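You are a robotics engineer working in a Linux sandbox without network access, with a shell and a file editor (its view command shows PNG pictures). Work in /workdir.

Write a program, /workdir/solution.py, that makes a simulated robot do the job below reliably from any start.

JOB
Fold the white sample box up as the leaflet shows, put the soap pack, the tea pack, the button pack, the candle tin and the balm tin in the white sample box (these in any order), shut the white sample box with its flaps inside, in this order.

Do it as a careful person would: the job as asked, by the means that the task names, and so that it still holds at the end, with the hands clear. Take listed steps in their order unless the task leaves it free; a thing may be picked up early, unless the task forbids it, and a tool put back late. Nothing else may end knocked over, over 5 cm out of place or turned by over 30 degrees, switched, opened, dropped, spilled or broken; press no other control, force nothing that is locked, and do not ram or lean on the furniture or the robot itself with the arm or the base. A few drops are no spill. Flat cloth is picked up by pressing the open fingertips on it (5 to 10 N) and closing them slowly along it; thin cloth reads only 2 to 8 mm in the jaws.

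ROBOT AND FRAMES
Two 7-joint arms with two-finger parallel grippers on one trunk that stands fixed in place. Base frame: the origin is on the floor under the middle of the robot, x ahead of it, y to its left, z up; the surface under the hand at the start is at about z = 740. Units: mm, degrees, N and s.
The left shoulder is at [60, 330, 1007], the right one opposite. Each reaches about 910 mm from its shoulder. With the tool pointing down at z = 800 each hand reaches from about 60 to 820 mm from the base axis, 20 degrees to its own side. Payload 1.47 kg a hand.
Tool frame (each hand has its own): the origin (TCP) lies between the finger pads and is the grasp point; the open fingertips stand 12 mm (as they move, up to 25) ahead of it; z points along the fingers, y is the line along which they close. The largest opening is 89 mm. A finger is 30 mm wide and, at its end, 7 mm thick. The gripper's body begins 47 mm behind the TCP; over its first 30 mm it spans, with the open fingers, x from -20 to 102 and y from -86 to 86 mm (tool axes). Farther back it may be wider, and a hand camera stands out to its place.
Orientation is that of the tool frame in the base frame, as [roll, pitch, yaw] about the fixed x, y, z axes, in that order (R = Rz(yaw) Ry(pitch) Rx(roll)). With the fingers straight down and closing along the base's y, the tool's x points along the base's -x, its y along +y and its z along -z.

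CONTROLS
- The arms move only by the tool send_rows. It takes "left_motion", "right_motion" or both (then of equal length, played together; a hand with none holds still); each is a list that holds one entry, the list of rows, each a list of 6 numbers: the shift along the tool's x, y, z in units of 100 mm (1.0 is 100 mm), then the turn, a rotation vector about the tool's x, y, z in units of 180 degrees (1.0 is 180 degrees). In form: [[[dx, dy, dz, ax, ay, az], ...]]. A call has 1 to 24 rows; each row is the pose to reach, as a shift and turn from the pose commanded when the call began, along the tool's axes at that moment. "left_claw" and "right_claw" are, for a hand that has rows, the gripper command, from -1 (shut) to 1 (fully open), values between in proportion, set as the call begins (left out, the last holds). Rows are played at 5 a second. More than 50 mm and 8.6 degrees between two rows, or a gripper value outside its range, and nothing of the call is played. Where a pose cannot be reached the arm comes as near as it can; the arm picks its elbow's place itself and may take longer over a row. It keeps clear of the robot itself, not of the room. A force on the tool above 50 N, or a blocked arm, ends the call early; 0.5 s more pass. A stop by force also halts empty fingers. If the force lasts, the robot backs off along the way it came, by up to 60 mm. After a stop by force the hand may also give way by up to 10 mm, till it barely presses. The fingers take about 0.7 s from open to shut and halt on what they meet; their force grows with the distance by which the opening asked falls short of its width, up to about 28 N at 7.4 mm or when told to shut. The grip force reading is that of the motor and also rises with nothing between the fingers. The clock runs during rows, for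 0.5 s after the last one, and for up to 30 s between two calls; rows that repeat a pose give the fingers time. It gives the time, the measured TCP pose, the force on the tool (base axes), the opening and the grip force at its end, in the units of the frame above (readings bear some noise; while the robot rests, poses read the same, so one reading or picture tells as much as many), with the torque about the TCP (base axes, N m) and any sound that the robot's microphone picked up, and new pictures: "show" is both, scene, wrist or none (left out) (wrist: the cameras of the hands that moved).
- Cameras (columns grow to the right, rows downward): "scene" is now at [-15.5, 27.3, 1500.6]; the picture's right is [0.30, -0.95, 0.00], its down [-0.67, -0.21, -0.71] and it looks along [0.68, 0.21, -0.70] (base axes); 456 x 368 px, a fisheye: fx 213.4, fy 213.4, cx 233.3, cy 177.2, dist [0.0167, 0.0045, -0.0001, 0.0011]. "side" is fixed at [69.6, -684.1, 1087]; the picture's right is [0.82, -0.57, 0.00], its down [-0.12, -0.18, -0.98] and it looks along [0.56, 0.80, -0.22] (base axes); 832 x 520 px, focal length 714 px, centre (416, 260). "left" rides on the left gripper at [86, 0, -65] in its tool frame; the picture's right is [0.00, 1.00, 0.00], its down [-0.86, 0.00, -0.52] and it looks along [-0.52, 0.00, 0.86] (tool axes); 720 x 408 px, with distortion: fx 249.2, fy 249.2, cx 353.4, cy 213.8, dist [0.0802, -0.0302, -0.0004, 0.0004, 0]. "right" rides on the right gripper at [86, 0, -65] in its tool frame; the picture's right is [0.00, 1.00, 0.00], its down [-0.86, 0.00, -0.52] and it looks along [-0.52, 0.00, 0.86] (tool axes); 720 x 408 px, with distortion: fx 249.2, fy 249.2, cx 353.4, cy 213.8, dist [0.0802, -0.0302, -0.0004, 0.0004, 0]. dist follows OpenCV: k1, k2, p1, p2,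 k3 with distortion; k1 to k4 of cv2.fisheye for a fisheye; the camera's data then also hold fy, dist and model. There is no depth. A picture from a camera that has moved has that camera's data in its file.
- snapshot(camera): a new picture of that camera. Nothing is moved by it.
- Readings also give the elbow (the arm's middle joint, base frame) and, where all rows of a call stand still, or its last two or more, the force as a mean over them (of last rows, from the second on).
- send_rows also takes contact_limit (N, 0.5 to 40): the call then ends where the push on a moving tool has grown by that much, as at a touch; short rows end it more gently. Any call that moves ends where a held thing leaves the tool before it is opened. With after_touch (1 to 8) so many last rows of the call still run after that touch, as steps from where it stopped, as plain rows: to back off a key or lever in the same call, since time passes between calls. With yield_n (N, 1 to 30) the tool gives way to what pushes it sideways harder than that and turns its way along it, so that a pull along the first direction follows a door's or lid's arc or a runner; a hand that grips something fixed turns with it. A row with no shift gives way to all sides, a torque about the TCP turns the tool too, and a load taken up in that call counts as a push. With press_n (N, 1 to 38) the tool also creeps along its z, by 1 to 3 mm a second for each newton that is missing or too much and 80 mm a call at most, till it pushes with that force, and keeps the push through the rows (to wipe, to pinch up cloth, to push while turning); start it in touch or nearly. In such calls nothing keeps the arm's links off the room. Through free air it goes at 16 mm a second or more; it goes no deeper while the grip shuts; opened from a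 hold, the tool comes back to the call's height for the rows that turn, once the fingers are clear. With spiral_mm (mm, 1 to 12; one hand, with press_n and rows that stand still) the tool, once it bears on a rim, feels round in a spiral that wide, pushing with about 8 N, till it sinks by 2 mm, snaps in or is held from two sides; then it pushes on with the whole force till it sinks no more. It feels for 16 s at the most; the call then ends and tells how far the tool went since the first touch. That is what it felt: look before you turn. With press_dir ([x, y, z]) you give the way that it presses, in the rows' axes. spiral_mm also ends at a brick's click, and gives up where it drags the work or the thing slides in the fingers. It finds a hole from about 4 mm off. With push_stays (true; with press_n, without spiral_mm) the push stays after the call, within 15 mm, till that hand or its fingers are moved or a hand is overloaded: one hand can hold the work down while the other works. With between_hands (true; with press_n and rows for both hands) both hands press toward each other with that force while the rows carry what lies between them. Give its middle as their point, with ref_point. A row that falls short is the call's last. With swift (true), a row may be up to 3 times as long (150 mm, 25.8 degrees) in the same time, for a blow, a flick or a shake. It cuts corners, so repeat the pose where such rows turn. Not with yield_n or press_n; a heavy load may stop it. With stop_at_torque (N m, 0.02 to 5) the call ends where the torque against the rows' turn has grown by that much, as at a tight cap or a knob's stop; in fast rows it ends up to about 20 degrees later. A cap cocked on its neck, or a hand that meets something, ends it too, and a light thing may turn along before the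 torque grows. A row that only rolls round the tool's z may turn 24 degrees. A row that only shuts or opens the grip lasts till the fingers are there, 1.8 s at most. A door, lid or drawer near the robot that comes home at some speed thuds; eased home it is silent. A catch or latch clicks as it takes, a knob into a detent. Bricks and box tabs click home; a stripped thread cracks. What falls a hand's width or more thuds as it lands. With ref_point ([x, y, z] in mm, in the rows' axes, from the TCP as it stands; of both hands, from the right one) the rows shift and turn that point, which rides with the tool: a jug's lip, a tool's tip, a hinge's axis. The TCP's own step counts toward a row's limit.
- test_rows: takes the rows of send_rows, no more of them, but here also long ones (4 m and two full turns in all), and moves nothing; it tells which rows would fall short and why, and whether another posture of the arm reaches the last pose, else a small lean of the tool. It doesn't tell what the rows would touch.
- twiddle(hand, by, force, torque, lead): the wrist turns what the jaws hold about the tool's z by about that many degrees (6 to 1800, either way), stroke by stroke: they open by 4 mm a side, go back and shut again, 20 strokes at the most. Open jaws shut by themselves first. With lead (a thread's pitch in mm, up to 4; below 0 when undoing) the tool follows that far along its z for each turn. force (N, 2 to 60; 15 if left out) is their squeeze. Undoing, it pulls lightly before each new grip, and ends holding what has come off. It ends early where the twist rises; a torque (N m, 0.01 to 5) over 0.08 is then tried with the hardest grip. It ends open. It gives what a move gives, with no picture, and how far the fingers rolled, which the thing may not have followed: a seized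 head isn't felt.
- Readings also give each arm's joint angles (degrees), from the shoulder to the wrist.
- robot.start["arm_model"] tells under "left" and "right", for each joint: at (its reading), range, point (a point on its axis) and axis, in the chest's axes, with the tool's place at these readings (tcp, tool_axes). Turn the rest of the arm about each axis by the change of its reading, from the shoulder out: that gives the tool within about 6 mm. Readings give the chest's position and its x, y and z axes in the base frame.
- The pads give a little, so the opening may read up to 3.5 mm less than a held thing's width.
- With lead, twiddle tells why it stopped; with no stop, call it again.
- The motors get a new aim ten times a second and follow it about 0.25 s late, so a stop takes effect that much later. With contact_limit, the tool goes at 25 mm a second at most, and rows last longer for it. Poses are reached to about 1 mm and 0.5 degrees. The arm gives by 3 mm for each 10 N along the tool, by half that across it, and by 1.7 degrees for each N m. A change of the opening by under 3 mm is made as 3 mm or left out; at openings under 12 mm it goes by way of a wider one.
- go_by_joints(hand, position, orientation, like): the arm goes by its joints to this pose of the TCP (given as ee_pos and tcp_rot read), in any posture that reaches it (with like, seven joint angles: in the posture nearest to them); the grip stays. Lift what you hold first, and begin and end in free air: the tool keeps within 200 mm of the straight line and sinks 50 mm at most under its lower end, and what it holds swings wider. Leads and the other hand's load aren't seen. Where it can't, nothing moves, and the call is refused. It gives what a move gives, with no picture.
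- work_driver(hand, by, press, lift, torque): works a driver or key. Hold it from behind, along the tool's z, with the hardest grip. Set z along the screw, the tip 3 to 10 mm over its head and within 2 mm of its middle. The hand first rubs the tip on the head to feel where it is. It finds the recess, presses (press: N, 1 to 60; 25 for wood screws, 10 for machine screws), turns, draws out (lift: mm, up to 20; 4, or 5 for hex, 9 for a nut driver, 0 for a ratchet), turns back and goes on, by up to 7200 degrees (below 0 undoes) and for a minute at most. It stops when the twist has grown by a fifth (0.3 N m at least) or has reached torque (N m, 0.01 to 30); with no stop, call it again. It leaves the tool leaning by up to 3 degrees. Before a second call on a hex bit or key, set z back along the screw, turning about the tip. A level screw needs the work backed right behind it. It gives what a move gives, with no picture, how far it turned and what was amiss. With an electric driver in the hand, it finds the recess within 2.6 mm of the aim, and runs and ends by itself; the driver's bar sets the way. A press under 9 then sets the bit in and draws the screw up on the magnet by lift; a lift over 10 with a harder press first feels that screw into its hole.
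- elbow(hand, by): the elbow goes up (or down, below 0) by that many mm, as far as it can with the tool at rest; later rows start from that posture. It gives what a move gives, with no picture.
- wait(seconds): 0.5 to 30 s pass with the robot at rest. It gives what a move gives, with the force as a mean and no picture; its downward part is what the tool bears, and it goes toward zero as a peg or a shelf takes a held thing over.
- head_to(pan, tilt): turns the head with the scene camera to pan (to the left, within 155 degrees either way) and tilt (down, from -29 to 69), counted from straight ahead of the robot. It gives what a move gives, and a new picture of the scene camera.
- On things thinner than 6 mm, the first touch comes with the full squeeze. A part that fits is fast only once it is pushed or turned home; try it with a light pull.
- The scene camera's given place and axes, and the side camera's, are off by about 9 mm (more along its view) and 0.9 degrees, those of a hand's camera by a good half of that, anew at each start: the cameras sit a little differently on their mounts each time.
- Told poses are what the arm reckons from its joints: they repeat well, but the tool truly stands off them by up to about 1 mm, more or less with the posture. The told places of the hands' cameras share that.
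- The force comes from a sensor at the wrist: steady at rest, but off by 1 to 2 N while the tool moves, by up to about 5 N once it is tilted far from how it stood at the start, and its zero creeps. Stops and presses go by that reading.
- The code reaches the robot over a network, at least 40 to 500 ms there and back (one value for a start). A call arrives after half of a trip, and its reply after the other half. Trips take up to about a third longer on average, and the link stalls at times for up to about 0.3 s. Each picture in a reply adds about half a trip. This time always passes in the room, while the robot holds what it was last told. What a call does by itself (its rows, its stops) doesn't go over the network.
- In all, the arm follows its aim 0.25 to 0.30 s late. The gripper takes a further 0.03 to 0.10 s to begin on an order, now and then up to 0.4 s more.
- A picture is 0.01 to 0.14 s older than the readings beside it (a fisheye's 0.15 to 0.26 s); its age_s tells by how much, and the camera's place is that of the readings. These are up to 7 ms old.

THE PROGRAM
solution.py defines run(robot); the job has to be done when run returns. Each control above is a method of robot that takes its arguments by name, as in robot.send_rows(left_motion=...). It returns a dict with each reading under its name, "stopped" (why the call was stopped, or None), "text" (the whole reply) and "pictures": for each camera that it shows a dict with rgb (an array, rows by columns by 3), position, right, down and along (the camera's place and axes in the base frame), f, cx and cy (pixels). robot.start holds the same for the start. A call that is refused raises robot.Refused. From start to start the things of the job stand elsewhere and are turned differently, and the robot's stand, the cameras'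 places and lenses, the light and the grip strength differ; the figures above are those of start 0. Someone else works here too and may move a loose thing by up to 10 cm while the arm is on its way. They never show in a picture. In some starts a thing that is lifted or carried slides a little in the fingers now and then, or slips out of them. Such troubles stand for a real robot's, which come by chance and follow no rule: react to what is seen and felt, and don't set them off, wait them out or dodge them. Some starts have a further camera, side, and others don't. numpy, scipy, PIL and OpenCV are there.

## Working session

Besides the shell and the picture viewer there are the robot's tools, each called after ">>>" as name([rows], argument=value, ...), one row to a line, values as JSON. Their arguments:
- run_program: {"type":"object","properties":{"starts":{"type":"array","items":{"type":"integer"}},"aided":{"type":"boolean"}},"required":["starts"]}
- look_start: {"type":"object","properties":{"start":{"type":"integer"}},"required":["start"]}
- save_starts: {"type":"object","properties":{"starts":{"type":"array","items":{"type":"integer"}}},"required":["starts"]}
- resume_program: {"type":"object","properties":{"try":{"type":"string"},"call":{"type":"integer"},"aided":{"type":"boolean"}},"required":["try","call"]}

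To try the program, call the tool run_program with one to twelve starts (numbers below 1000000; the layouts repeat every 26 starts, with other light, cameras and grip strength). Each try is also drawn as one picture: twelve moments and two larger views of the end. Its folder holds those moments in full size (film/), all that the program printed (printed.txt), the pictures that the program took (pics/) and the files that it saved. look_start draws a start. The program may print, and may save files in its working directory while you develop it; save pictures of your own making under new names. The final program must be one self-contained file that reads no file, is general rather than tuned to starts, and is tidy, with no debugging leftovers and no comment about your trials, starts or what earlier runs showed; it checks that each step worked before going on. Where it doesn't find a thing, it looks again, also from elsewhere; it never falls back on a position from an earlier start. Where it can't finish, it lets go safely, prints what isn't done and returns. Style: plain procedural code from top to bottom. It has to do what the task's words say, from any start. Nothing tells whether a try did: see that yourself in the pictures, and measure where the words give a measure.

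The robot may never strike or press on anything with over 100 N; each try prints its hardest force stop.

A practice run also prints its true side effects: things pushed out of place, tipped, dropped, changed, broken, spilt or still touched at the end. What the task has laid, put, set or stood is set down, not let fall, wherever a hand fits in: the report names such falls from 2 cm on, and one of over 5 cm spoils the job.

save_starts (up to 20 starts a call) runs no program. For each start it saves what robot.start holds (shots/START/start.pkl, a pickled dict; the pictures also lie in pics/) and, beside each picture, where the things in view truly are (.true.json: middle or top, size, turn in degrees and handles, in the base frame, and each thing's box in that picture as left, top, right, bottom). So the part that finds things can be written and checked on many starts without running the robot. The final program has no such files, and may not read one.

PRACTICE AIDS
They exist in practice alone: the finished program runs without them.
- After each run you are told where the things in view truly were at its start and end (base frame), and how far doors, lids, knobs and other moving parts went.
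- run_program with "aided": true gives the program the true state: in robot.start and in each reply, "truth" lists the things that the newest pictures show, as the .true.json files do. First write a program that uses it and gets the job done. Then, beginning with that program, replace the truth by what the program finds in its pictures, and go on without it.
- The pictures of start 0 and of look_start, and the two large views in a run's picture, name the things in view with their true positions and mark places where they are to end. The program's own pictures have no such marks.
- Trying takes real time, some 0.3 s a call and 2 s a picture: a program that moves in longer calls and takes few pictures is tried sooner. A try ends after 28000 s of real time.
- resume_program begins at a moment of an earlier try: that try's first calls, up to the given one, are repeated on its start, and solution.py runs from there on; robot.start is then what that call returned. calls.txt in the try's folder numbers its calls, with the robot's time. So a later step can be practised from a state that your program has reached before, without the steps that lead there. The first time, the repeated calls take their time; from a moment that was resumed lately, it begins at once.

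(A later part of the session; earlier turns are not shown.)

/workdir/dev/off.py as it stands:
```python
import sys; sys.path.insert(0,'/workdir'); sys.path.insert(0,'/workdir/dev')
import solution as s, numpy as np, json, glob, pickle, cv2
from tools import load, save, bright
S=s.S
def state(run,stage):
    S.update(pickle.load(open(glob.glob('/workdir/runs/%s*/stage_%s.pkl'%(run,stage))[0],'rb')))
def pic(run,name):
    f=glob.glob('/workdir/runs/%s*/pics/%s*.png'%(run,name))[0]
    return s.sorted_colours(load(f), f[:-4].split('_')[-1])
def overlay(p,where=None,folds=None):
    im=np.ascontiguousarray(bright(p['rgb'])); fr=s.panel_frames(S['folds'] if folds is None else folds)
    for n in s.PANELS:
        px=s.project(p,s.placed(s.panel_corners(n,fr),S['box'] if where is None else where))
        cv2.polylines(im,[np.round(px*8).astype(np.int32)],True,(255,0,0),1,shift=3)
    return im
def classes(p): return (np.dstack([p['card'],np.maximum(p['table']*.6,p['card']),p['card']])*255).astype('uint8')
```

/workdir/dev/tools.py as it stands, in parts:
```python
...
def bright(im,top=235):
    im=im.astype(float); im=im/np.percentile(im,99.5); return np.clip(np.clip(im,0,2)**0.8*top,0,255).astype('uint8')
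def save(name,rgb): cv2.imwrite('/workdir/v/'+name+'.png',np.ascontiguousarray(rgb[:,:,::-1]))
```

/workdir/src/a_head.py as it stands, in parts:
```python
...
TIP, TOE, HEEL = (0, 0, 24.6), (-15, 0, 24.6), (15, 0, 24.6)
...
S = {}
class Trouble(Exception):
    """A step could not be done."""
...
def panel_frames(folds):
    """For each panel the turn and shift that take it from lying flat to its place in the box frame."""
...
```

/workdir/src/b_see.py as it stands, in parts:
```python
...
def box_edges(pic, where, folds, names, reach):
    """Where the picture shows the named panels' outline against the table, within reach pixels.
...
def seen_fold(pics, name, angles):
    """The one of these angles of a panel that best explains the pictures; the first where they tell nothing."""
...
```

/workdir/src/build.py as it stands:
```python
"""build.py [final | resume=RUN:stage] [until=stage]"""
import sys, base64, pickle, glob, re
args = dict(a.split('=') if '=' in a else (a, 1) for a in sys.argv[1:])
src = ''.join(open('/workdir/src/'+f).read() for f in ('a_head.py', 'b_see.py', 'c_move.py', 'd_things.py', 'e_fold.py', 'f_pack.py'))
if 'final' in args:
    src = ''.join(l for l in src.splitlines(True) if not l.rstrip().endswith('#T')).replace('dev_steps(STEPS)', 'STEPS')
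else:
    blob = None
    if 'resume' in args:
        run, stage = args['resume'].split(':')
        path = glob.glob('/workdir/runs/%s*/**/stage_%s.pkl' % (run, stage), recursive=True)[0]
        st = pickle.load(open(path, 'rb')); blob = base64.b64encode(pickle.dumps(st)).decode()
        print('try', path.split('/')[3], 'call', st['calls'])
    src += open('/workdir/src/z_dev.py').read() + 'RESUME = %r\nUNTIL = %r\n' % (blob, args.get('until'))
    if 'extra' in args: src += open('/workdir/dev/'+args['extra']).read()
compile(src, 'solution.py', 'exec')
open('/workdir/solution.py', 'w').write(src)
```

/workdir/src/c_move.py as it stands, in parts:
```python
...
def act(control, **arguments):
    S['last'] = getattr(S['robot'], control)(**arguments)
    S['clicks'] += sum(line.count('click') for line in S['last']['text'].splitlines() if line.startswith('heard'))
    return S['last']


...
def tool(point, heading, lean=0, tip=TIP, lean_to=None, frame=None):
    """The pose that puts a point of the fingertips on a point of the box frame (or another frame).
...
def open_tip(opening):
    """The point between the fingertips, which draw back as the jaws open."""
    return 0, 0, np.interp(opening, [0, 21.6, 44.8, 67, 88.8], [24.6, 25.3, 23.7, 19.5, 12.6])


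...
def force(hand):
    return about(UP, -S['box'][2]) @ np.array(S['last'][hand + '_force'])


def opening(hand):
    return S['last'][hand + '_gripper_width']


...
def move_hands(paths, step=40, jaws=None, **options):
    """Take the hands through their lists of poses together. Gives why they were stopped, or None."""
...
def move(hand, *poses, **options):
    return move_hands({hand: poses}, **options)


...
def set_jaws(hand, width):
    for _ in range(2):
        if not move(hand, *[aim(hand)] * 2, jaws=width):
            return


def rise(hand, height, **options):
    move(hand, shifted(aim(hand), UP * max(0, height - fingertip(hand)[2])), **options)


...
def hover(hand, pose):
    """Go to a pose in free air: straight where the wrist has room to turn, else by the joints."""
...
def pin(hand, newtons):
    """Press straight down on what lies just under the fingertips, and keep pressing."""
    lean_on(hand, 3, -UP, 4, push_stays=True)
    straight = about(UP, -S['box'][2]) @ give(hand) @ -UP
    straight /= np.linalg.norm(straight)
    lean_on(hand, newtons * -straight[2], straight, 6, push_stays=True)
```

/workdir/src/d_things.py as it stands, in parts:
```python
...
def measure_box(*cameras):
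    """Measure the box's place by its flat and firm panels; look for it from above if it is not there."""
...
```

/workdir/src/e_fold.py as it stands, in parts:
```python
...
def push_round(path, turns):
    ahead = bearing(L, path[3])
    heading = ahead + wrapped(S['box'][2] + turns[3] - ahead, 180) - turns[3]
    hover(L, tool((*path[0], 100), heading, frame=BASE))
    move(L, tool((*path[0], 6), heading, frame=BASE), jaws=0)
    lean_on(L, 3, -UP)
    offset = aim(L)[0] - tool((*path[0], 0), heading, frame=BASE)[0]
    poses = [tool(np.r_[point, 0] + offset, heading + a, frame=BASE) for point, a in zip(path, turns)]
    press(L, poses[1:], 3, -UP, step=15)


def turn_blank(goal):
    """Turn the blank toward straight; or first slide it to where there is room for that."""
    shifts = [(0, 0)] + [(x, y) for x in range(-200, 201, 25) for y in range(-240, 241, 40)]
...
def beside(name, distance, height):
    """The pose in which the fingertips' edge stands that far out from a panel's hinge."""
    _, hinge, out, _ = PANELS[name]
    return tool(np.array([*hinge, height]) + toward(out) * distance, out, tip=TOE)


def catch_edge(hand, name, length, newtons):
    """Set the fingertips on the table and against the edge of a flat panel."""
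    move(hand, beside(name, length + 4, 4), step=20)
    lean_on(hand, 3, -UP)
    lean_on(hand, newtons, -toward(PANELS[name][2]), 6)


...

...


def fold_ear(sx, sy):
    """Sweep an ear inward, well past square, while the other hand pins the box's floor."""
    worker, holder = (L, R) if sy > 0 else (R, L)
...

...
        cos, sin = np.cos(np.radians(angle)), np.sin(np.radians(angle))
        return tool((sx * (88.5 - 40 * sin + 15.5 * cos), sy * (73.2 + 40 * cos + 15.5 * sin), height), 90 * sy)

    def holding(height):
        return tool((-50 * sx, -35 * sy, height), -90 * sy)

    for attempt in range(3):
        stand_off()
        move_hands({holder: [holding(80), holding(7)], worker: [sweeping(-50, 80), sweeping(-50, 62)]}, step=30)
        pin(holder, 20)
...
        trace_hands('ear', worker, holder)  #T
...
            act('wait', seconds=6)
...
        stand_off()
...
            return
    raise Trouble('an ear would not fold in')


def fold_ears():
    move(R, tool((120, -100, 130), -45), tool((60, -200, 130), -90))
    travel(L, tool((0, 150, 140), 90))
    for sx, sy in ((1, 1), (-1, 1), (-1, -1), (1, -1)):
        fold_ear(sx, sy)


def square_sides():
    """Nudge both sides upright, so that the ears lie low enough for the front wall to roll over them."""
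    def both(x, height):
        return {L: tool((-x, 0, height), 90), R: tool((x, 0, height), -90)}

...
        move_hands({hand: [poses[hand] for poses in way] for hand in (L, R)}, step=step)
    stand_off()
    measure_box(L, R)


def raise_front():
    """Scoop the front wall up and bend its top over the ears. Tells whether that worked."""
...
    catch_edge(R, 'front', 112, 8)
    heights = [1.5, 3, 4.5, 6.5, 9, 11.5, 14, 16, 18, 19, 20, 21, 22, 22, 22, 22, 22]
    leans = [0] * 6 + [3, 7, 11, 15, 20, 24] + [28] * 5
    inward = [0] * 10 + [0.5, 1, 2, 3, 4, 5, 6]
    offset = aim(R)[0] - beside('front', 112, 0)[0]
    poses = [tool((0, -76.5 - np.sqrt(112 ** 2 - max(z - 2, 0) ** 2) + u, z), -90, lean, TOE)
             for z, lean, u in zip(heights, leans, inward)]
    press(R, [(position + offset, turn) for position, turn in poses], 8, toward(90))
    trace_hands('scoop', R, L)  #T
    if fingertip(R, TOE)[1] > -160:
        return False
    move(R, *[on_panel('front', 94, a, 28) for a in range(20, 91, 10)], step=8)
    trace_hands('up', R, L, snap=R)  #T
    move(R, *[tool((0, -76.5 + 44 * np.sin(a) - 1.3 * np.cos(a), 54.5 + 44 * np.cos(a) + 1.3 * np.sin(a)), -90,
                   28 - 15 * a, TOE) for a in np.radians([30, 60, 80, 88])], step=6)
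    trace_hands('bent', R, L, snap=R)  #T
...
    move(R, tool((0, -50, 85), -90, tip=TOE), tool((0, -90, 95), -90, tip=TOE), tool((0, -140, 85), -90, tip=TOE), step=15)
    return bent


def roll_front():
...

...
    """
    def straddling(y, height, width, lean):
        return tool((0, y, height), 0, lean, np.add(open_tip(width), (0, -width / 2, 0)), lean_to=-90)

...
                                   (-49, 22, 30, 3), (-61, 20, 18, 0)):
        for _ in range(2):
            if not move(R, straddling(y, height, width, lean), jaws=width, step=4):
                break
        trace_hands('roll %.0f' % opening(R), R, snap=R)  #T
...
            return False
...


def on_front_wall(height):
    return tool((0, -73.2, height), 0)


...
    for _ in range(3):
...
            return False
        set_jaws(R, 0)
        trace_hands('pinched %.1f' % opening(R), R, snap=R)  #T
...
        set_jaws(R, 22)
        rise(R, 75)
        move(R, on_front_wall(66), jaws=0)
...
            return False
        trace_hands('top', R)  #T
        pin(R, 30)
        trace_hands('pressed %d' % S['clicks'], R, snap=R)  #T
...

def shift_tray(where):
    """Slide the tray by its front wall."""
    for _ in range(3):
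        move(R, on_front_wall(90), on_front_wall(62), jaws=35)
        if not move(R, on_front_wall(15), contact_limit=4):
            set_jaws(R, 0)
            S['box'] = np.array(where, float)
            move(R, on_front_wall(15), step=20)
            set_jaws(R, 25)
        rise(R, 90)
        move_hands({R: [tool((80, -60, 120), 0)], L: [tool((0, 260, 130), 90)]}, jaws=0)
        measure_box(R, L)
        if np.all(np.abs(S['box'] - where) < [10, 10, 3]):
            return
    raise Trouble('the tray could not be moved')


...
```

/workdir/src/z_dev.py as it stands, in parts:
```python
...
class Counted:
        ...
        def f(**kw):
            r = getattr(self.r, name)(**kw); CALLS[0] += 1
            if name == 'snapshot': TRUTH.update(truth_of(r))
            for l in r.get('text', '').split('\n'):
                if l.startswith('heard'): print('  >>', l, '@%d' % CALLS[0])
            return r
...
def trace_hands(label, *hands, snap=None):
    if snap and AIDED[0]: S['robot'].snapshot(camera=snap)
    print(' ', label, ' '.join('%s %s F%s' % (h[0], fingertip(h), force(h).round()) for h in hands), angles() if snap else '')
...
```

```bash
cd /workdir/src; python3 - <<'E'
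s=open('e_fold.py').read()
old=s[s.index("def fold_ear(sx"):s.index("def fold_ears")]
new='''def fold_ear(sx, sy):
    """Sweep an ear inward, well past square, while the other hand pins the box's floor."""
    worker, holder = (L, R) if sy > 0 else (R, L)
    name = 'ear', sx, sy

    def sweeping(angle, height=16):
        cos, sin = np.cos(np.radians(angle)), np.sin(np.radians(angle))
        return tool((sx * (88.5 - 40 * sin + 15.5 * cos), sy * (73.2 + 40 * cos + 15.5 * sin), height), 90 * sy)

    def holding(height):
        return tool((-50 * sx, -35 * sy, height), -90 * sy)

    for attempt in range(3):
        stand_off()
        move_hands({holder: [holding(80), holding(7)], worker: [sweeping(-50, 80), sweeping(-50, 62)]}, step=30)
        pin(holder, 20)
        height = 16 + 4 * attempt
        stuck = (move(worker, sweeping(-50, height), contact_limit=4)
                 or move(worker, *[sweeping(a, height) for a in np.linspace(-35, 152, 18)], contact_limit=9))
        trace_hands('ear', worker, holder)  #T
        if not stuck:
            act('wait', seconds=6)
            move(worker, *[sweeping(a, height) for a in np.linspace(140, 65, 7)])
        rise(worker, 70)
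        rise(holder, 70)
        stand_off()
        S['folds'][name] = 90
        if seen_fold(measure_box(L, R), name, [90, 20, 0, -20]) == 90 and not stuck:
            return
    raise Trouble('an ear would not fold in')


'''
s=s.replace(old,new)
s=s.replace('''def fold_ear(sx''','''def stand_off():
    """Hold the hands over the two ends of the tray, from where their cameras see all of it."""
    move_hands({L: [tool((0, 130, 100), 90)], R: [tool((0, -130, 100), -90)]}, jaws=0)


def fold_ear(sx''')
old=s[s.index("    for way, step in (([both"):s.index("def raise_front")]
new='''    for way, step in (([both(130, 95), both(130, 35)], 40), ([both(97, 35)] * 10, 6), ([both(112, 35), both(130, 95)], 30)):
        move_hands({hand: [poses[hand] for poses in way] for hand in (L, R)}, step=step)
    stand_off()
    measure_box(L, R)


'''
s=s.replace(old,new)
s=s.replace('''    trace_hands('bent', R, L, snap=R)  #T
    act('wait', seconds=6)
''','''    trace_hands('bent', R, L, snap=R)  #T
    bent = act('wait', seconds=6)['right_force'][2] > 2
''').replace('''step=15)
    return True


def roll_front''','''step=15)
    return bent


def roll_front''').replace("Tells whether the fingers got under it.","Tells whether that worked.")
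old=s[s.index("def roll_front"):s.index("def shift_tray")]
new='''def roll_front():
    """Push the inner wall over and down with one finger and close on it, while the other backs the front wall.

    The hand leans so that the load bends that finger the way it is stiff. Tells whether the wall went down.
    """
    def straddling(y, height, width, lean):
        return tool((0, y, height), 0, lean, np.add(open_tip(width), (0, -width / 2, 0)), lean_to=-90)

    move(R, straddling(-150, 82, 76, 22), jaws=76)
    move(R, *[straddling(y, height, 76, 22) for y, height in ((-110, 80), (-72, 82), (-45, 74))], step=8)
    for y, height, width, lean in ((-33, 62, 54, 20), (-31, 50, 52, 18), (-34, 39, 47, 14), (-40, 29, 40, 8),
                                   (-49, 22, 30, 3), (-61, 20, 18, 0)):
        for _ in range(2):
            if not move(R, straddling(y, height, width, lean), jaws=width, step=4):
                break
        trace_hands('roll %.0f' % opening(R), R, snap=R)  #T
        if np.linalg.norm(force(R)) > 20:
            return False
    return opening(R) < 23 and force(R)[2] < 7


def on_front_wall(height):
    return tool((0, -73.2, height), 0)


def lock_front():
    """Pinch the inner wall to the front wall, and press on their top till both tabs click into the floor."""
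    for _ in range(3):
        if move(R, on_front_wall(10), jaws=20, contact_limit=8):
            return False
        set_jaws(R, 0)
        trace_hands('pinched %.1f' % opening(R), R, snap=R)  #T
        pinched = 6 < opening(R) < 13
        set_jaws(R, 22)
        rise(R, 75)
        move(R, on_front_wall(66), jaws=0)
        if not pinched or not move(R, on_front_wall(50), contact_limit=2):
            return False
        trace_hands('top', R)  #T
        pin(R, 30)
        trace_hands('pressed %d' % S['clicks'], R, snap=R)  #T
        rise(R, 75)
        if S['clicks'] >= 2:
            return True
        move(R, on_front_wall(62), jaws=35)
    return False


def fold_front():
    raised = locked = False
    for _ in range(4):
        move_hands({L: [tool((0, 45, z), 90, 20, HEEL) for z in (90, 7)], R: [beside('front', 125, z) for z in (90, 85)]},
                   step=30, jaws=0)
        pin(L, 28)
        S['clicks'] = 0
        raised = raised or raise_front()
        rolled = raised and roll_front()
        move(L, tool((0, 45, 70), 90, 20, HEEL), tool((0, 200, 120), 90), step=25)
        locked = rolled and lock_front()
        if locked:
            break
        set_jaws(R, 60)
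        rise(R, 110)
        hover(R, tool((0, -200, 130), -90))
        S['folds']['front'] = 50 * raised
        measure_box(L, R)
    if not locked:
        raise Trouble('the front wall would not roll over and lock')
    S['folds'].update({'front': 90, 'rim': 84, 'inner': 96, ('side', -1): 89, ('side', 1): 89})
    S['firm'] = ['front', ('side', -1), ('side', 1)]
    move(R, tool((60, -150, 120), -20))
    measure_box(R, L)


'''
s=s.replace(old,new)
s=s.replace('''    catch_edge(R, 'front', 112, 8)
''','''    move(R, beside('front', 122, 30))
    catch_edge(R, 'front', 112, 8)
''')
open('e_fold.py','w').write(s)
E
grep -n "clear\b" e_fold.py; python3 build.py resume=041:fold_ears until=fold_front
```

```text
try 041_start2 call 177
```

>>> resume_program(try="041_start2", call=177, aided=true)

```text
start 2: the program ran to its end; ended at 788 s after 190 calls; force stops 0; side effects: none; picture: runs/043_start2/film.png
truly, at the start (base frame, mm): white sample box middle [526.0, 308.0, 741.0], turned 76.0 degrees; soap pack middle [533.0, 99.0, 749.0], turned 114.0 degrees; white sample box inside top [524.0, 308.0, 743.0], turned 76.0 degrees; tea pack middle [625.0, -1.0, 749.0], turned -108.0 degrees; button pack middle [730.0, 57.0, 748.0], turned 46.0 degrees; candle tin middle [731.0, -41.0, 749.0], turned 116.0 degrees; balm tin middle [840.0, -19.0, 749.0], turned 24.0 degrees; white sample box left back ear middle [400.0, 222.0, 741.0], turned to 0.0 degrees (shut 90.0, open 0.0); cap rail middle [644.0, -705.0, 749.0], turned -179.0 degrees; white sample box left side middle [499.0, 198.0, 741.0], turned to -0.0 degrees (shut 90.0, open 0.0); white sample box left lid wing middle [303.0, 257.0, 741.0], turned to 0.0 degrees (shut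 90.0, open 0.0); white sample box back wall middle [425.0, 332.0, 741.0], turned to -0.0 degrees (shut 90.0, open 0.0); white sample box lid middle [330.0, 355.0, 741.0], turned to -0.0 degrees (shut 90.0, open 0.0); cap rail middle [644.0, -767.0, 749.0], turned -180.0 degrees; long strip middle [644.0, -833.0, 779.0], turned -180.0 degrees; white sample box left front ear middle [599.0, 174.0, 741.0], turned to -0.0 degrees (shut 90.0, open 0.0)
truly, at the end (base frame, mm): white sample box middle [457.0, 104.0, 742.0], turned -2.0 degrees; soap pack middle [689.0, -403.0, 749.0], turned 66.0 degrees; white sample box inside top [457.0, 105.0, 743.0], turned -2.0 degrees; tea pack middle [689.0, -301.0, 749.0], turned -136.0 degrees; button pack middle [566.0, -400.0, 748.0], turned 8.0 degrees; candle tin middle [567.0, -300.0, 749.0], turned 96.0 degrees; balm tin middle [468.0, -300.0, 749.0], turned 10.0 degrees; white sample box lid middle [466.0, 305.0, 741.0], turned to 0.0 degrees (shut 90.0, open 0.0); white sample box wall top middle [452.0, -6.0, 787.0], turned to 24.2 degrees (shut 90.0, open 0.0); white sample box inner wall middle [453.0, 16.0, 802.0], turned to 76.6 degrees (shut 90.0, open 0.0); white sample box back wall middle [461.0, 207.0, 742.0], turned to -0.0 degrees (shut 90.0, open 0.0); white sample box right back ear middle [519.0, 175.0, 770.0], turned to 88.2 degrees (shut 90.0, open 0.0); white sample box left back ear middle [403.0, 180.0, 768.0], turned to 87.9 degrees (shut 90.0, open 0.0); white sample box front wall middle [453.0, 11.0, 763.0], turned to 52.1 degrees (shut 90.0, open 0.0); white sample box right lid wing middle [568.0, 303.0, 742.0], turned to 0.1 degrees (shut 90.0, open 0.0); white sample box left lid wing middle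 [364.0, 312.0, 742.0], turned to 0.1 degrees (shut 90.0, open 0.0)
truly, parts that move: white sample box left back ear turns from 90 (shut) to 0 (open) degrees: 0 at the start, -20.1 to 150.9 on the way, 87.9 at the end; white sample box left side turns from 90 (shut) to 0 (open) degrees: -0 at the start, -0 to 93.3 on the way, 89.6 at the end; white sample box left lid wing turns from 90 (shut) to 0 (open) degrees: 0 at the start, 0 to 0.1 on the way, 0.1 at the end; white sample box back wall turns from 90 (shut) to 0 (open) degrees: -0 at the start, -0 to 0.2 on the way, -0 at the end; white sample box lid turns from 90 (shut) to 0 (open) degrees: -0 at the start, -0.2 to -0 on the way, 0 at the end; white sample box left front ear turns from 90 (shut) to 0 (open) degrees: -0 at the start, -20.1 to 151.5 on the way, 88.9 at the end; white sample box right side turns from 90 (shut) to 0 (open) degrees: 85.6 at the start, 79.1 to 92 on the way, 86.3 at the end; white sample box right front ear turns from 90 (shut) to 0 (open) degrees: -9.1 at the start, -9.1 to 149.9 on the way, 88 at the end
 [456.5  58.3  -1.9] 0.99 err [ 0.5 -0.7  0.1] LF=89 @252
  seen ('ear', -1, -1) [    0.  -771. -2509. -3771.]
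  ear r [ 55.9 -45.4  16.2] F[-1. -1.  0.] l [-49.7  34.8   3. ] F[-0.  2. 20.] 
box [455.3  58.5  -2. ] 1.00 err [ 0.3 -0.5  0. ] RF=88 @265
  seen ('ear', 1, -1) [    0.  -612. -2308. -3704.]
== square_sides @265 t=582 cpu 2
box [456.   59.   -2.2] 1.00 err [ 0.  -1.  -0.2]  @271
== fold_front @271 t=594 cpu 2
  scoop r [   0.5 -182.    15. ] F[-0. -5. -0.] l [ 0.5 31.8  7.8] F[-0.  3. 30.] 
  up r [ -0.4 -93.1  89.1] F[-1. -2.  1.] l [ 0.5 31.8  7.8] F[-0.  2. 30.] LS=90 RS=86 FW=82 WT=7 IW=6
  bent r [  0.5 -49.   59.6] F[-1. -3.  4.] l [ 0.5 31.7  7.8] F[-0.  2. 30.] RF=94 FW=90 WT=73 IW=11
  roll 54 r [ -0.3 -56.9  51.2] F[-1. -2.  2.] RF=96 IW=8
  roll 52 r [ -0.3 -54.3  41.2] F[-0. -2.  3.] WT=86 IW=10
  roll 48 r [ -0.4 -55.4  34.2] F[-0. -2.  4.] RS=90 RF=93 WT=98 IW=14
  roll 39 r [ -0.  -57.9  28.7] F[-1. -1.  4.] RF=92 IW=28
STOP @297 stopped in row 3 (right hand): the held thing left the tool; the commanded pose is now the measured one
  roll 31 r [ -0.6 -62.4  22.9] F[-1.  1.  3.] RF=90 IW=47
  roll 22 r [ -0.4 -66.2  22.6] F[-0.  5.  1.] FW=89 IW=62
box [455.6  55.9  -2. ] 1.00 err [ 0.6 -1.1 -0. ] FW=52 WT=57 IW=35 @308
  roll 58 r [  1.  -58.2  60.3] F[-7. -7. 19.] RF=88 FW=80 WT=43 IW=30
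STOP @316 stopped in row 5 (right hand): the held thing left the tool; the commanded pose is now the measured one
box [454.4  86.6  -2.5] 1.00 err [-1.6  2.6 -0.5] RS=86 FW=48 IW=35 @321
  roll 58 r [  1.4 -59.   56.5] F[-4. -6. 10.] FW=81 WT=42
  roll 59 r [  1.7 -58.   46. ] F[-6. -9. 12.] FW=80 WT=46 IW=46
  roll 56 r [  1.7 -60.9  37.7] F[ -5. -10.  11.] FW=76 WT=51 IW=57
  roll 53 r [  1.7 -59.8  30.9] F[-2. -3.  8.] FW=79 WT=46 IW=70
  roll 49 r [  1.6 -60.9  25. ] F[-0.  2.  3.] FW=82 WT=28 IW=97
  roll 48 r [  1.2 -62.9  24.2] F[1. 9. 1.] WT=22 IW=105
gap 125 @339
box [456.6  94.1  -2.6] 1.00 err [-0.4 -0.9  0.4] FW=52 WT=35 IW=66 @344
  roll 57 r [  0.9 -59.3  52.2] F[-1. -5.  4.] FW=78 WT=27 IW=64
  roll 55 r [  1.1 -57.6  42.3] F[-2. -7.  6.] IW=76
  roll 50 r [  1.1 -59.8  33.2] F[-2. -7.  4.] FW=76 WT=29 IW=90
  roll 46 r [  1.  -59.1  27.7] F[ 1. -2.  3.] FW=80 WT=17 IW=109
  roll 44 r [  1.1 -59.7  26.7] F[1. 3. 5.] FW=83 WT=7 IW=121
  roll 44 r [  0.6 -61.2  24.9] F[ 2. 11.  1.] FW=85 IW=125
gap 124 @362
box [457.  103.1  -2.5] 1.00 err [ 0.  -0.9 -0.5] FW=52 WT=24 IW=77 @367
Not done: the front wall would not roll over and lock
```

```bash
cd /workdir/src; python3 - <<'E'
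s=open('e_fold.py').read()
old=s[s.index("    move(R, straddling(-150, 82"):s.index("        for _ in range(2):\n            if not move(R, straddling(y")]
new='''    move(R, straddling(-150, 82, 56, 34), jaws=56)
    move(R, *[straddling(y, height, 56, 34) for y, height in ((-72, 82), (-37, 76))], step=8)
    for y, height, width, lean in ((-32, 62, 53, 24), (-31, 50, 50, 18), (-34, 39, 46, 14), (-40, 29, 40, 8),
                                   (-49, 21, 30, 3), (-60, 18, 19, 0)):
'''
s=s.replace(old,new)
s=s.replace("return opening(R) < 23 and force(R)[2] < 7","return opening(R) < 29 and force(R)[2] < 8")
s=s.replace('''    for _ in range(3):
        if move(R, on_front_wall(10), jaws=20, contact_limit=8):
            return False
''','''    move(R, on_front_wall(18), on_front_wall(18), jaws=0)
    trace_hands('drawn %.1f' % opening(R), R, snap=R)  #T
    for _ in range(3):
        set_jaws(R, 22)
        if move(R, on_front_wall(10), contact_limit=8):
            return False
''')
open('e_fold.py','w').write(s)
E
python3 build.py resume=043:fold_front until=raise_back
```

```text
try 043_start2 call 271
```

>>> resume_program(try="043_start2", call=271, aided=true)

```text
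start 2: the program ran to its end; ended at 811 s after 108 calls; force stops 0; side effects: none; picture: runs/044_start2/film.png
truly, at the start (base frame, mm): white sample box middle [526.0, 308.0, 741.0], turned 76.0 degrees; soap pack middle [533.0, 99.0, 749.0], turned 114.0 degrees; white sample box inside top [524.0, 308.0, 743.0], turned 76.0 degrees; tea pack middle [625.0, -1.0, 749.0], turned -108.0 degrees; button pack middle [730.0, 57.0, 748.0], turned 46.0 degrees; candle tin middle [731.0, -41.0, 749.0], turned 116.0 degrees; balm tin middle [840.0, -19.0, 749.0], turned 24.0 degrees; white sample box left back ear middle [400.0, 222.0, 741.0], turned to 0.0 degrees (shut 90.0, open 0.0); cap rail middle [644.0, -705.0, 749.0], turned -179.0 degrees; white sample box left side middle [499.0, 198.0, 741.0], turned to -0.0 degrees (shut 90.0, open 0.0); white sample box left lid wing middle [303.0, 257.0, 741.0], turned to 0.0 degrees (shut 90.0, open 0.0); white sample box back wall middle [425.0, 332.0, 741.0], turned to -0.0 degrees (shut 90.0, open 0.0); white sample box lid middle [330.0, 355.0, 741.0], turned to -0.0 degrees (shut 90.0, open 0.0); cap rail middle [644.0, -767.0, 749.0], turned -180.0 degrees; long strip middle [644.0, -833.0, 779.0], turned -180.0 degrees; white sample box left front ear middle [599.0, 174.0, 741.0], turned to -0.0 degrees (shut 90.0, open 0.0)
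truly, at the end (base frame, mm): white sample box middle [458.0, 60.0, 742.0], turned -2.0 degrees; soap pack middle [689.0, -403.0, 749.0], turned 66.0 degrees; white sample box inside top [458.0, 61.0, 743.0], turned -2.0 degrees; tea pack middle [689.0, -301.0, 749.0], turned -136.0 degrees; button pack middle [566.0, -400.0, 748.0], turned 8.0 degrees; candle tin middle [567.0, -300.0, 749.0], turned 96.0 degrees; balm tin middle [468.0, -300.0, 749.0], turned 10.0 degrees; white sample box wall top middle [455.0, -48.0, 787.0], turned to 57.5 degrees (shut 90.0, open 0.0); white sample box lid middle [464.0, 261.0, 741.0], turned to 0.0 degrees (shut 90.0, open 0.0); white sample box inner wall middle [455.0, -22.0, 798.0], turned to 52.4 degrees (shut 90.0, open 0.0); white sample box front wall middle [455.0, -33.0, 763.0], turned to 52.5 degrees (shut 90.0, open 0.0); white sample box lid flap middle [467.0, 354.0, 742.0], turned to 0.0 degrees (shut 90.0, open 0.0); white sample box right lid wing middle [566.0, 261.0, 742.0], turned to 0.1 degrees (shut 90.0, open 0.0); white sample box back wall middle [461.0, 163.0, 742.0], turned to -0.0 degrees (shut 90.0, open 0.0); white sample box left lid wing middle [362.0, 267.0, 742.0], turned to 0.1 degrees (shut 90.0, open 0.0); white sample box left front ear middle [398.0, -12.0, 769.0], turned to 89.1 degrees (shut 90.0, open 0.0)
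truly, parts that move: white sample box left back ear turns from 90 (shut) to 0 (open) degrees: 0 at the start, -20.1 to 150.9 on the way, 87.8 at the end; white sample box left side turns from 90 (shut) to 0 (open) degrees: -0 at the start, -0 to 93.3 on the way, 88.5 at the end; white sample box left lid wing turns from 90 (shut) to 0 (open) degrees: 0 at the start, 0 to 0.1 on the way, 0.1 at the end; white sample box back wall turns from 90 (shut) to 0 (open) degrees: -0 at the start, -0 to 0.2 on the way, -0 at the end; white sample box lid turns from 90 (shut) to 0 (open) degrees: -0 at the start, -0.2 to 0.1 on the way, 0 at the end; white sample box left front ear turns from 90 (shut) to 0 (open) degrees: -0 at the start, -20.1 to 151.5 on the way, 89.1 at the end; white sample box right side turns from 90 (shut) to 0 (open) degrees: 85.6 at the start, 79.1 to 92 on the way, 86.4 at the end; white sample box right front ear turns from 90 (shut) to 0 (open) degrees: -9.1 at the start, -9.1 to 149.9 on the way, 88 at the end
B=89 FW=83 WT=7 IW=6
  bent r [ -0.2 -48.5  59.4] F[-1. -2.  5.] l [ 0.3 32.1  7.7] F[ 0.  2. 28.] RF=94 FW=90 WT=74 IW=11
  roll 53 r [ -0.1 -54.8  48.8] F[-2. -2.  2.] IW=8
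  roll 50 r [ -0.  -54.1  40.5] F[-2. -2.  2.] WT=89
  roll 46 r [  0.1 -54.8  34.2] F[-2. -1.  4.] RF=92 WT=98 IW=13
  roll 39 r [  0.5 -57.8  28.6] F[-1. -1.  4.] IW=29
  roll 30 r [  0.6 -60.7  23.3] F[-1.  1.  4.] RF=90 IW=45
  roll 22 r [  0.6 -65.4  22.2] F[-1.  3.  5.] IW=60
  drawn 20.7 r [  1.1 -69.2  22.1] F[-1.  0.  8.] RS=90 FW=89 WT=96 IW=65
miss @304 right 6.0 1.0 [ 49.  23. -11. 120.   8.  37.  35.] []
box [457.1  65.5  -1.9] 1.00 err [ 0.1 -0.5  0.1] FW=52 WT=57 IW=36 @310
  roll 56 r [  0.8 -58.2  49.5] F[-3. -7.  4.] LF=93 RF=93 FW=91
  roll 55 r [  1.4 -60.5  42.4] F[ -5. -14.   8.] LF=102 RF=100 WT=62 IW=41
  roll 51 r [  2.8 -64.5  33.8] F[ -4. -16.   7.] LF=96 RF=94 WT=71 IW=58
  roll 47 r [  2.7 -68.9  27.3] F[ -3. -17.   8.] LF=93 RF=92 WT=79 IW=74
  roll 40 r [  2.9 -67.3  25.5] F[ -3. -11.  11.] WT=89 IW=72
  roll 40 r [  3.1 -67.9  26. ] F[-2. -5. 13.] 
miss @329 right 9.7 1.6 [ 68.  26. -30. 118.  22.  40.  26.] []
box [457.9  66.   -2. ] 1.00 err [-0.1 -1.   0. ] FW=52 WT=58 IW=41 @333
  roll 56 r [ -0.2 -57.1  51. ] F[-3. -7.  4.] FW=91
  roll 54 r [  0.7 -60.6  43.1] F[ -5. -14.   7.] LF=102 RF=101 WT=60 IW=43
  roll 51 r [  1.9 -64.2  34.8] F[ -4. -16.   6.] LF=96 RF=94 WT=68 IW=59
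  roll 44 r [  2.1 -61.5  29.2] F[-1. -6.  6.] LF=93 RF=92 WT=80 IW=61
  roll 37 r [  2.1 -67.8  25.8] F[ -3. -11.  11.] WT=85 IW=77
miss @349 right 4.2 1.5 [ 87.  35. -51. 117.  40.  45.  14.] []
  roll 38 r [  2.2 -68.5  26.2] F[-4. -7. 13.] 
miss @352 right 10.5 2.5 [ 87.  34. -50. 117.  40.  45.  14.] []
box [458.4  65.3  -1.9] 1.00 err [ 0.4 -0.7  0.1] FW=52 WT=58 IW=45 @356
  roll 56 r [  0.2 -57.6  50.4] F[-3. -7.  4.] FW=91
  roll 54 r [  0.8 -61.   42.2] F[ -5. -13.   6.] LS=88 LF=102 RF=101
  roll 50 r [  2.2 -64.1  33.8] F[ -3. -14.   5.] LF=96 RF=94 WT=68 IW=60
  roll 44 r [  1.7 -62.4  30. ] F[-3. -8.  8.] LF=94 WT=72 IW=68
miss @370 right 4.0 0.7 [ 93.  40. -59. 117.  50.  49.   7.] []
  roll 37 r [  1.6 -69.9  24.3] F[ -5. -14.   9.] LF=92 RF=92 WT=78 IW=88
miss @372 right 4.1 0.9 [ 94.  41. -60. 116.  48.  51.   9.] []
  roll 38 r [  1.8 -70.7  24.7] F[-5. -9. 13.] 
miss @375 right 8.4 2.1 [ 93.  41. -59. 116.  49.  50.   8.] []
box [457.7  58.6  -1.8] 1.00 err [-0.3 -1.4  0.2] LF=89 FW=52 WT=58 IW=52 @379
Not done: the front wall would not roll over and lock
```

```bash
cd /workdir/src; python3 - <<'E'
s=open('e_fold.py').read()
s=s.replace('''    move(R, on_front_wall(18), on_front_wall(18), jaws=0)
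    trace_hands('drawn %.1f' % opening(R), R, snap=R)  #T
''','''    for height in (23, 27, 31, 35):
        move(R, on_front_wall(height), on_front_wall(height), jaws=0)
        trace_hands('drawn %.1f' % opening(R), R, snap=R)  #T
        if opening(R) < 13:
            break
    move(R, on_front_wall(22), step=4)
''').replace("(-60, 18, 19, 0)","(-58, 19, 21, 0)")
s=s.replace("    for _ in range(4):\n        move_hands({L: [tool((0, 45, z)","    for _ in range(1):\n        move_hands({L: [tool((0, 45, z)")
open('e_fold.py','w').write(s)
E
python3 build.py resume=043:fold_front until=raise_back
```

```text
try 043_start2 call 271
```

>>> resume_program(try="043_start2", call=271, aided=true)

```text
start 2: the program ran to its end; ended at 911 s after 135 calls; force stops 0; side effects: none; picture: runs/045_start2/film.png
truly, at the start (base frame, mm): white sample box middle [526.0, 308.0, 741.0], turned 76.0 degrees; soap pack middle [533.0, 99.0, 749.0], turned 114.0 degrees; white sample box inside top [524.0, 308.0, 743.0], turned 76.0 degrees; tea pack middle [625.0, -1.0, 749.0], turned -108.0 degrees; button pack middle [730.0, 57.0, 748.0], turned 46.0 degrees; candle tin middle [731.0, -41.0, 749.0], turned 116.0 degrees; balm tin middle [840.0, -19.0, 749.0], turned 24.0 degrees; white sample box left back ear middle [400.0, 222.0, 741.0], turned to 0.0 degrees (shut 90.0, open 0.0); cap rail middle [644.0, -705.0, 749.0], turned -179.0 degrees; white sample box left side middle [499.0, 198.0, 741.0], turned to -0.0 degrees (shut 90.0, open 0.0); white sample box left lid wing middle [303.0, 257.0, 741.0], turned to 0.0 degrees (shut 90.0, open 0.0); white sample box back wall middle [425.0, 332.0, 741.0], turned to -0.0 degrees (shut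 90.0, open 0.0); white sample box lid middle [330.0, 355.0, 741.0], turned to -0.0 degrees (shut 90.0, open 0.0); cap rail middle [644.0, -767.0, 749.0], turned -180.0 degrees; long strip middle [644.0, -833.0, 779.0], turned -180.0 degrees; white sample box left front ear middle [599.0, 174.0, 741.0], turned to -0.0 degrees (shut 90.0, open 0.0)
truly, at the end (base frame, mm): white sample box middle [463.0, -133.0, 741.0], turned 0.0 degrees; soap pack middle [689.0, -403.0, 749.0], turned 66.0 degrees; white sample box inside top [463.0, -132.0, 743.0], turned 0.0 degrees; tea pack middle [689.0, -301.0, 749.0], turned -136.0 degrees; button pack middle [566.0, -400.0, 748.0], turned 8.0 degrees; candle tin middle [567.0, -300.0, 749.0], turned 96.0 degrees; balm tin middle [468.0, -300.0, 749.0], turned 10.0 degrees; white sample box wall top middle [463.0, -207.0, 795.0], turned to 90.3 degrees (shut 90.0, open 0.0); white sample box right front ear middle [520.0, -207.0, 768.0], turned to 89.6 degrees (shut 90.0, open 0.0); white sample box front wall middle [463.0, -210.0, 768.0], turned to 89.5 degrees (shut 90.0, open 0.0); white sample box inner wall middle [463.0, -203.0, 768.0], turned to 89.0 degrees (shut 90.0, open 0.0); white sample box lid flap middle [462.0, 76.0, 890.0], turned to 84.4 degrees (shut 90.0, open 0.0); white sample box right side middle [549.0, -133.0, 768.0], turned to 89.2 degrees (shut 90.0, open 0.0); white sample box left front ear middle [406.0, -207.0, 768.0], turned to 89.6 degrees (shut 90.0, open 0.0); white sample box lid middle [462.0, 36.0, 825.0], turned to 0.3 degrees (shut 90.0, open 0.0); white sample box left side middle [376.0, -134.0, 768.0], turned to 89.9 degrees (shut 90.0, open 0.0)
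truly, parts that move: white sample box left back ear turns from 90 (shut) to 0 (open) degrees: 0 at the start, 0 to 88.3 on the way, 87.7 at the end; white sample box left side turns from 90 (shut) to 0 (open) degrees: -0 at the start, -0 to 90.2 on the way, 89.9 at the end; white sample box left lid wing turns from 90 (shut) to 0 (open) degrees: 0 at the start, 0 to 137.7 on the way, 81.8 at the end; white sample box back wall turns from 90 (shut) to 0 (open) degrees: -0 at the start, -0.2 to 0.2 on the way, -0 at the end; white sample box lid turns from 90 (shut) to 0 (open) degrees: -0 at the start, -0.4 to 13.5 on the way, 0.3 at the end; white sample box left front ear turns from 90 (shut) to 0 (open) degrees: -0 at the start, -0 to 90.7 on the way, 89.6 at the end; white sample box wall top turns from 90 (shut) to 0 (open) degrees: -0 at the start, -0 to 97.4 on the way, 90.3 at the end; white sample box right back ear turns from 90 (shut) to 0 (open) degrees: 88.6 at the start, 88 to 88.8 on the way, 88.8 at the end
 WT=76 IW=22
  roll 46 r [ -0.2 -56.1  32.6] F[-1. -0.  2.] WT=92
  roll 40 r [ -0.2 -58.6  27.3] F[-1. -0.  4.] RF=90 FW=88 WT=97 IW=32
  roll 29 r [ -0.7 -62.1  21.5] F[-1.  1.  3.] IW=51
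  roll 22 r [ -0.4 -65.3  20.6] F[-2.  3.  4.] IW=62
  drawn 19.2 r [ -0.6 -72.6  23.1] F[-1. -1.  1.] RS=90 WT=87 IW=77
  drawn 18.1 r [ -0.7 -73.   26. ] F[-1. -1.  0.] WT=82 IW=84
  drawn 16.0 r [  0.4 -73.7  30.1] F[-1. -1. -1.] WT=77 IW=92
  drawn 13.7 r [  0.4 -72.8  34.3] F[-1. -1.  0.] WT=72 IW=101
  pinched 9.1 r [ -0.5 -73.9   9.9] F[-1. -1. -0.] RS=88 FW=90 WT=70 IW=110
  >> heard: click, click @318
  top r [  0.6 -72.2  56.9] F[-1. -1. -0.] 
  pressed 2 r [  0.6 -71.9  55.3] F[-2.  0. 29.] WT=91 IW=88
box [449.5  51.1  -2.4] 0.98 err [-0.5 -0.9 -0.4]  @325
== tray_to_the_right @325 t=694 cpu 1
box [ 472.2 -125.5   -0.1] 0.99 err [-0.8 -0.5 -0.1]  @334
== fold_lid_flaps @334 t=710 cpu 2
  lifted l [-121.7  216.    36.8] F[-7.  1.  5.] r [ 55.4 215.1   2.6] F[ 1. -0. 30.] 
  over l [-70.8 214.2  25.7] F[-0. -0.  4.] r [ 55.4 215.1   2.6] F[ 1. -0. 30.] LW=138
box [ 467.8 -128.6   -0.2] 0.99 err [-0.2 -0.6 -0.2] LW=82 @351
  seen ('wing', -1) [    0. -1431. -4232.]
  lifted r [114.7 211.7  39.5] F[ 4. -4.  4.] l [-54.8 214.4   3. ] F[-3.  5. 34.] 
  over r [ 70.9 214.2  24.1] F[ 1. -3.  2.] l [-54.8 214.3   3. ] F[-3.  5. 34.] RW=139
box [ 462.3 -130.    -0.5] 0.95 err [-0.7 -1.  -0.5] RW=83 @366
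  seen ('wing', 1) [    0. -1371. -3832.]
  lifted l [ -0.2 311.   37. ] F[-0.  5.  3.] r [  0.  154.2   6.7] F[-4. -1. 33.] 
  over l [ -0.4 260.9  24.3] F[2. 2. 2.] r [  0.1 154.1   6.7] F[-4. -1. 33.] FL=142
box [ 464.  -134.2    0.6] 0.93 err [ 1.  -2.2  0.6] FL=85 @384
  seen flap [    0. -2532. -6985.]
== raise_back @384 t=846 cpu 3
gap 77 @391
miss @391 left 10.4 3.0 [ 54.  42.  -4.  69. -27. 109.  52.] ['left hand out of reach, approached as far as the arm can: row 12 (row 12: the arm would meet the other arm; short by 11.0 mm and 3.0 degrees)']
  lifted 3.2 l [ -0.7 171.  177.8] F[-1.  3.  1.] r [ -1.2 -19.6   5.2] F[-2. -1. 11.] 
gap 78 @393
miss @393 left 10.6 2.5 [ 38.  13.  -4. 118. -16.  60.  44.] []
miss @394 left 11.3 2.9 [ 38.  12.  -4. 119. -15.  60.  44.] []
  seen back [     0.  -6736.  -5556. -11476.]
back 16
  upright l [ -0.   77.7 167.1] F[1. 1. 0.] r [ -1.2 -20.1   5.1] F[-2. -2. 11.] 
box [ 461.7 -131.4    1.5] 0.90 err [-1.3  1.6  1.5]  @406
  seen back [     0.  -2079.   -708.  -1650.  -5268.  -9447. -11595.]
back 42
== end @406 t=910 cpu 3
```

```bash
cd /workdir/dev; ls ../runs/045_start2/pics | grep png | tail -4; cat > t7.py <<'E'
from off import *
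state('045','end'); print(S['box'],S['folds'])
fs=sorted(glob.glob('/workdir/runs/045*/pics/*.png'))[-2:]
ps=[pic('045',f.split('/')[-1][:3]) for f in fs]
frames = s.panel_frames(S['folds'])
names = [name for name in s.PANELS if frames[name][0][2, 2] > 0.999 or name in S['firm']]
ims=[]
for p in ps:
    im=overlay(p); pts,px,nr,n=s.box_edges(p,S['box'],S['folds'],names,6); print(len(pts),n)
    for q in px: cv2.circle(im,tuple(np.round(q).astype(int)),2,(0,0,255),-1)
    ims.append(np.hstack([im,bright(p['rgb'])]))
save('m',np.vstack(ims))
E
python3 t7.py
```

```text
455_left.png
456_right.png
465_right.png
466_left.png
[ 461.7 -131.4    1.5] {('side', 1): 89, ('ear', 1, 1): 90, ('ear', 1, -1): 90, ('side', -1): 89, ('ear', -1, 1): 90, ('ear', -1, -1): 90, 'front': 90, 'rim': 84, 'inner': 96, ('wing', -1): 84, ('wing', 1): 84, 'flap': 84, 'back': 42}
195 195
14 14
```

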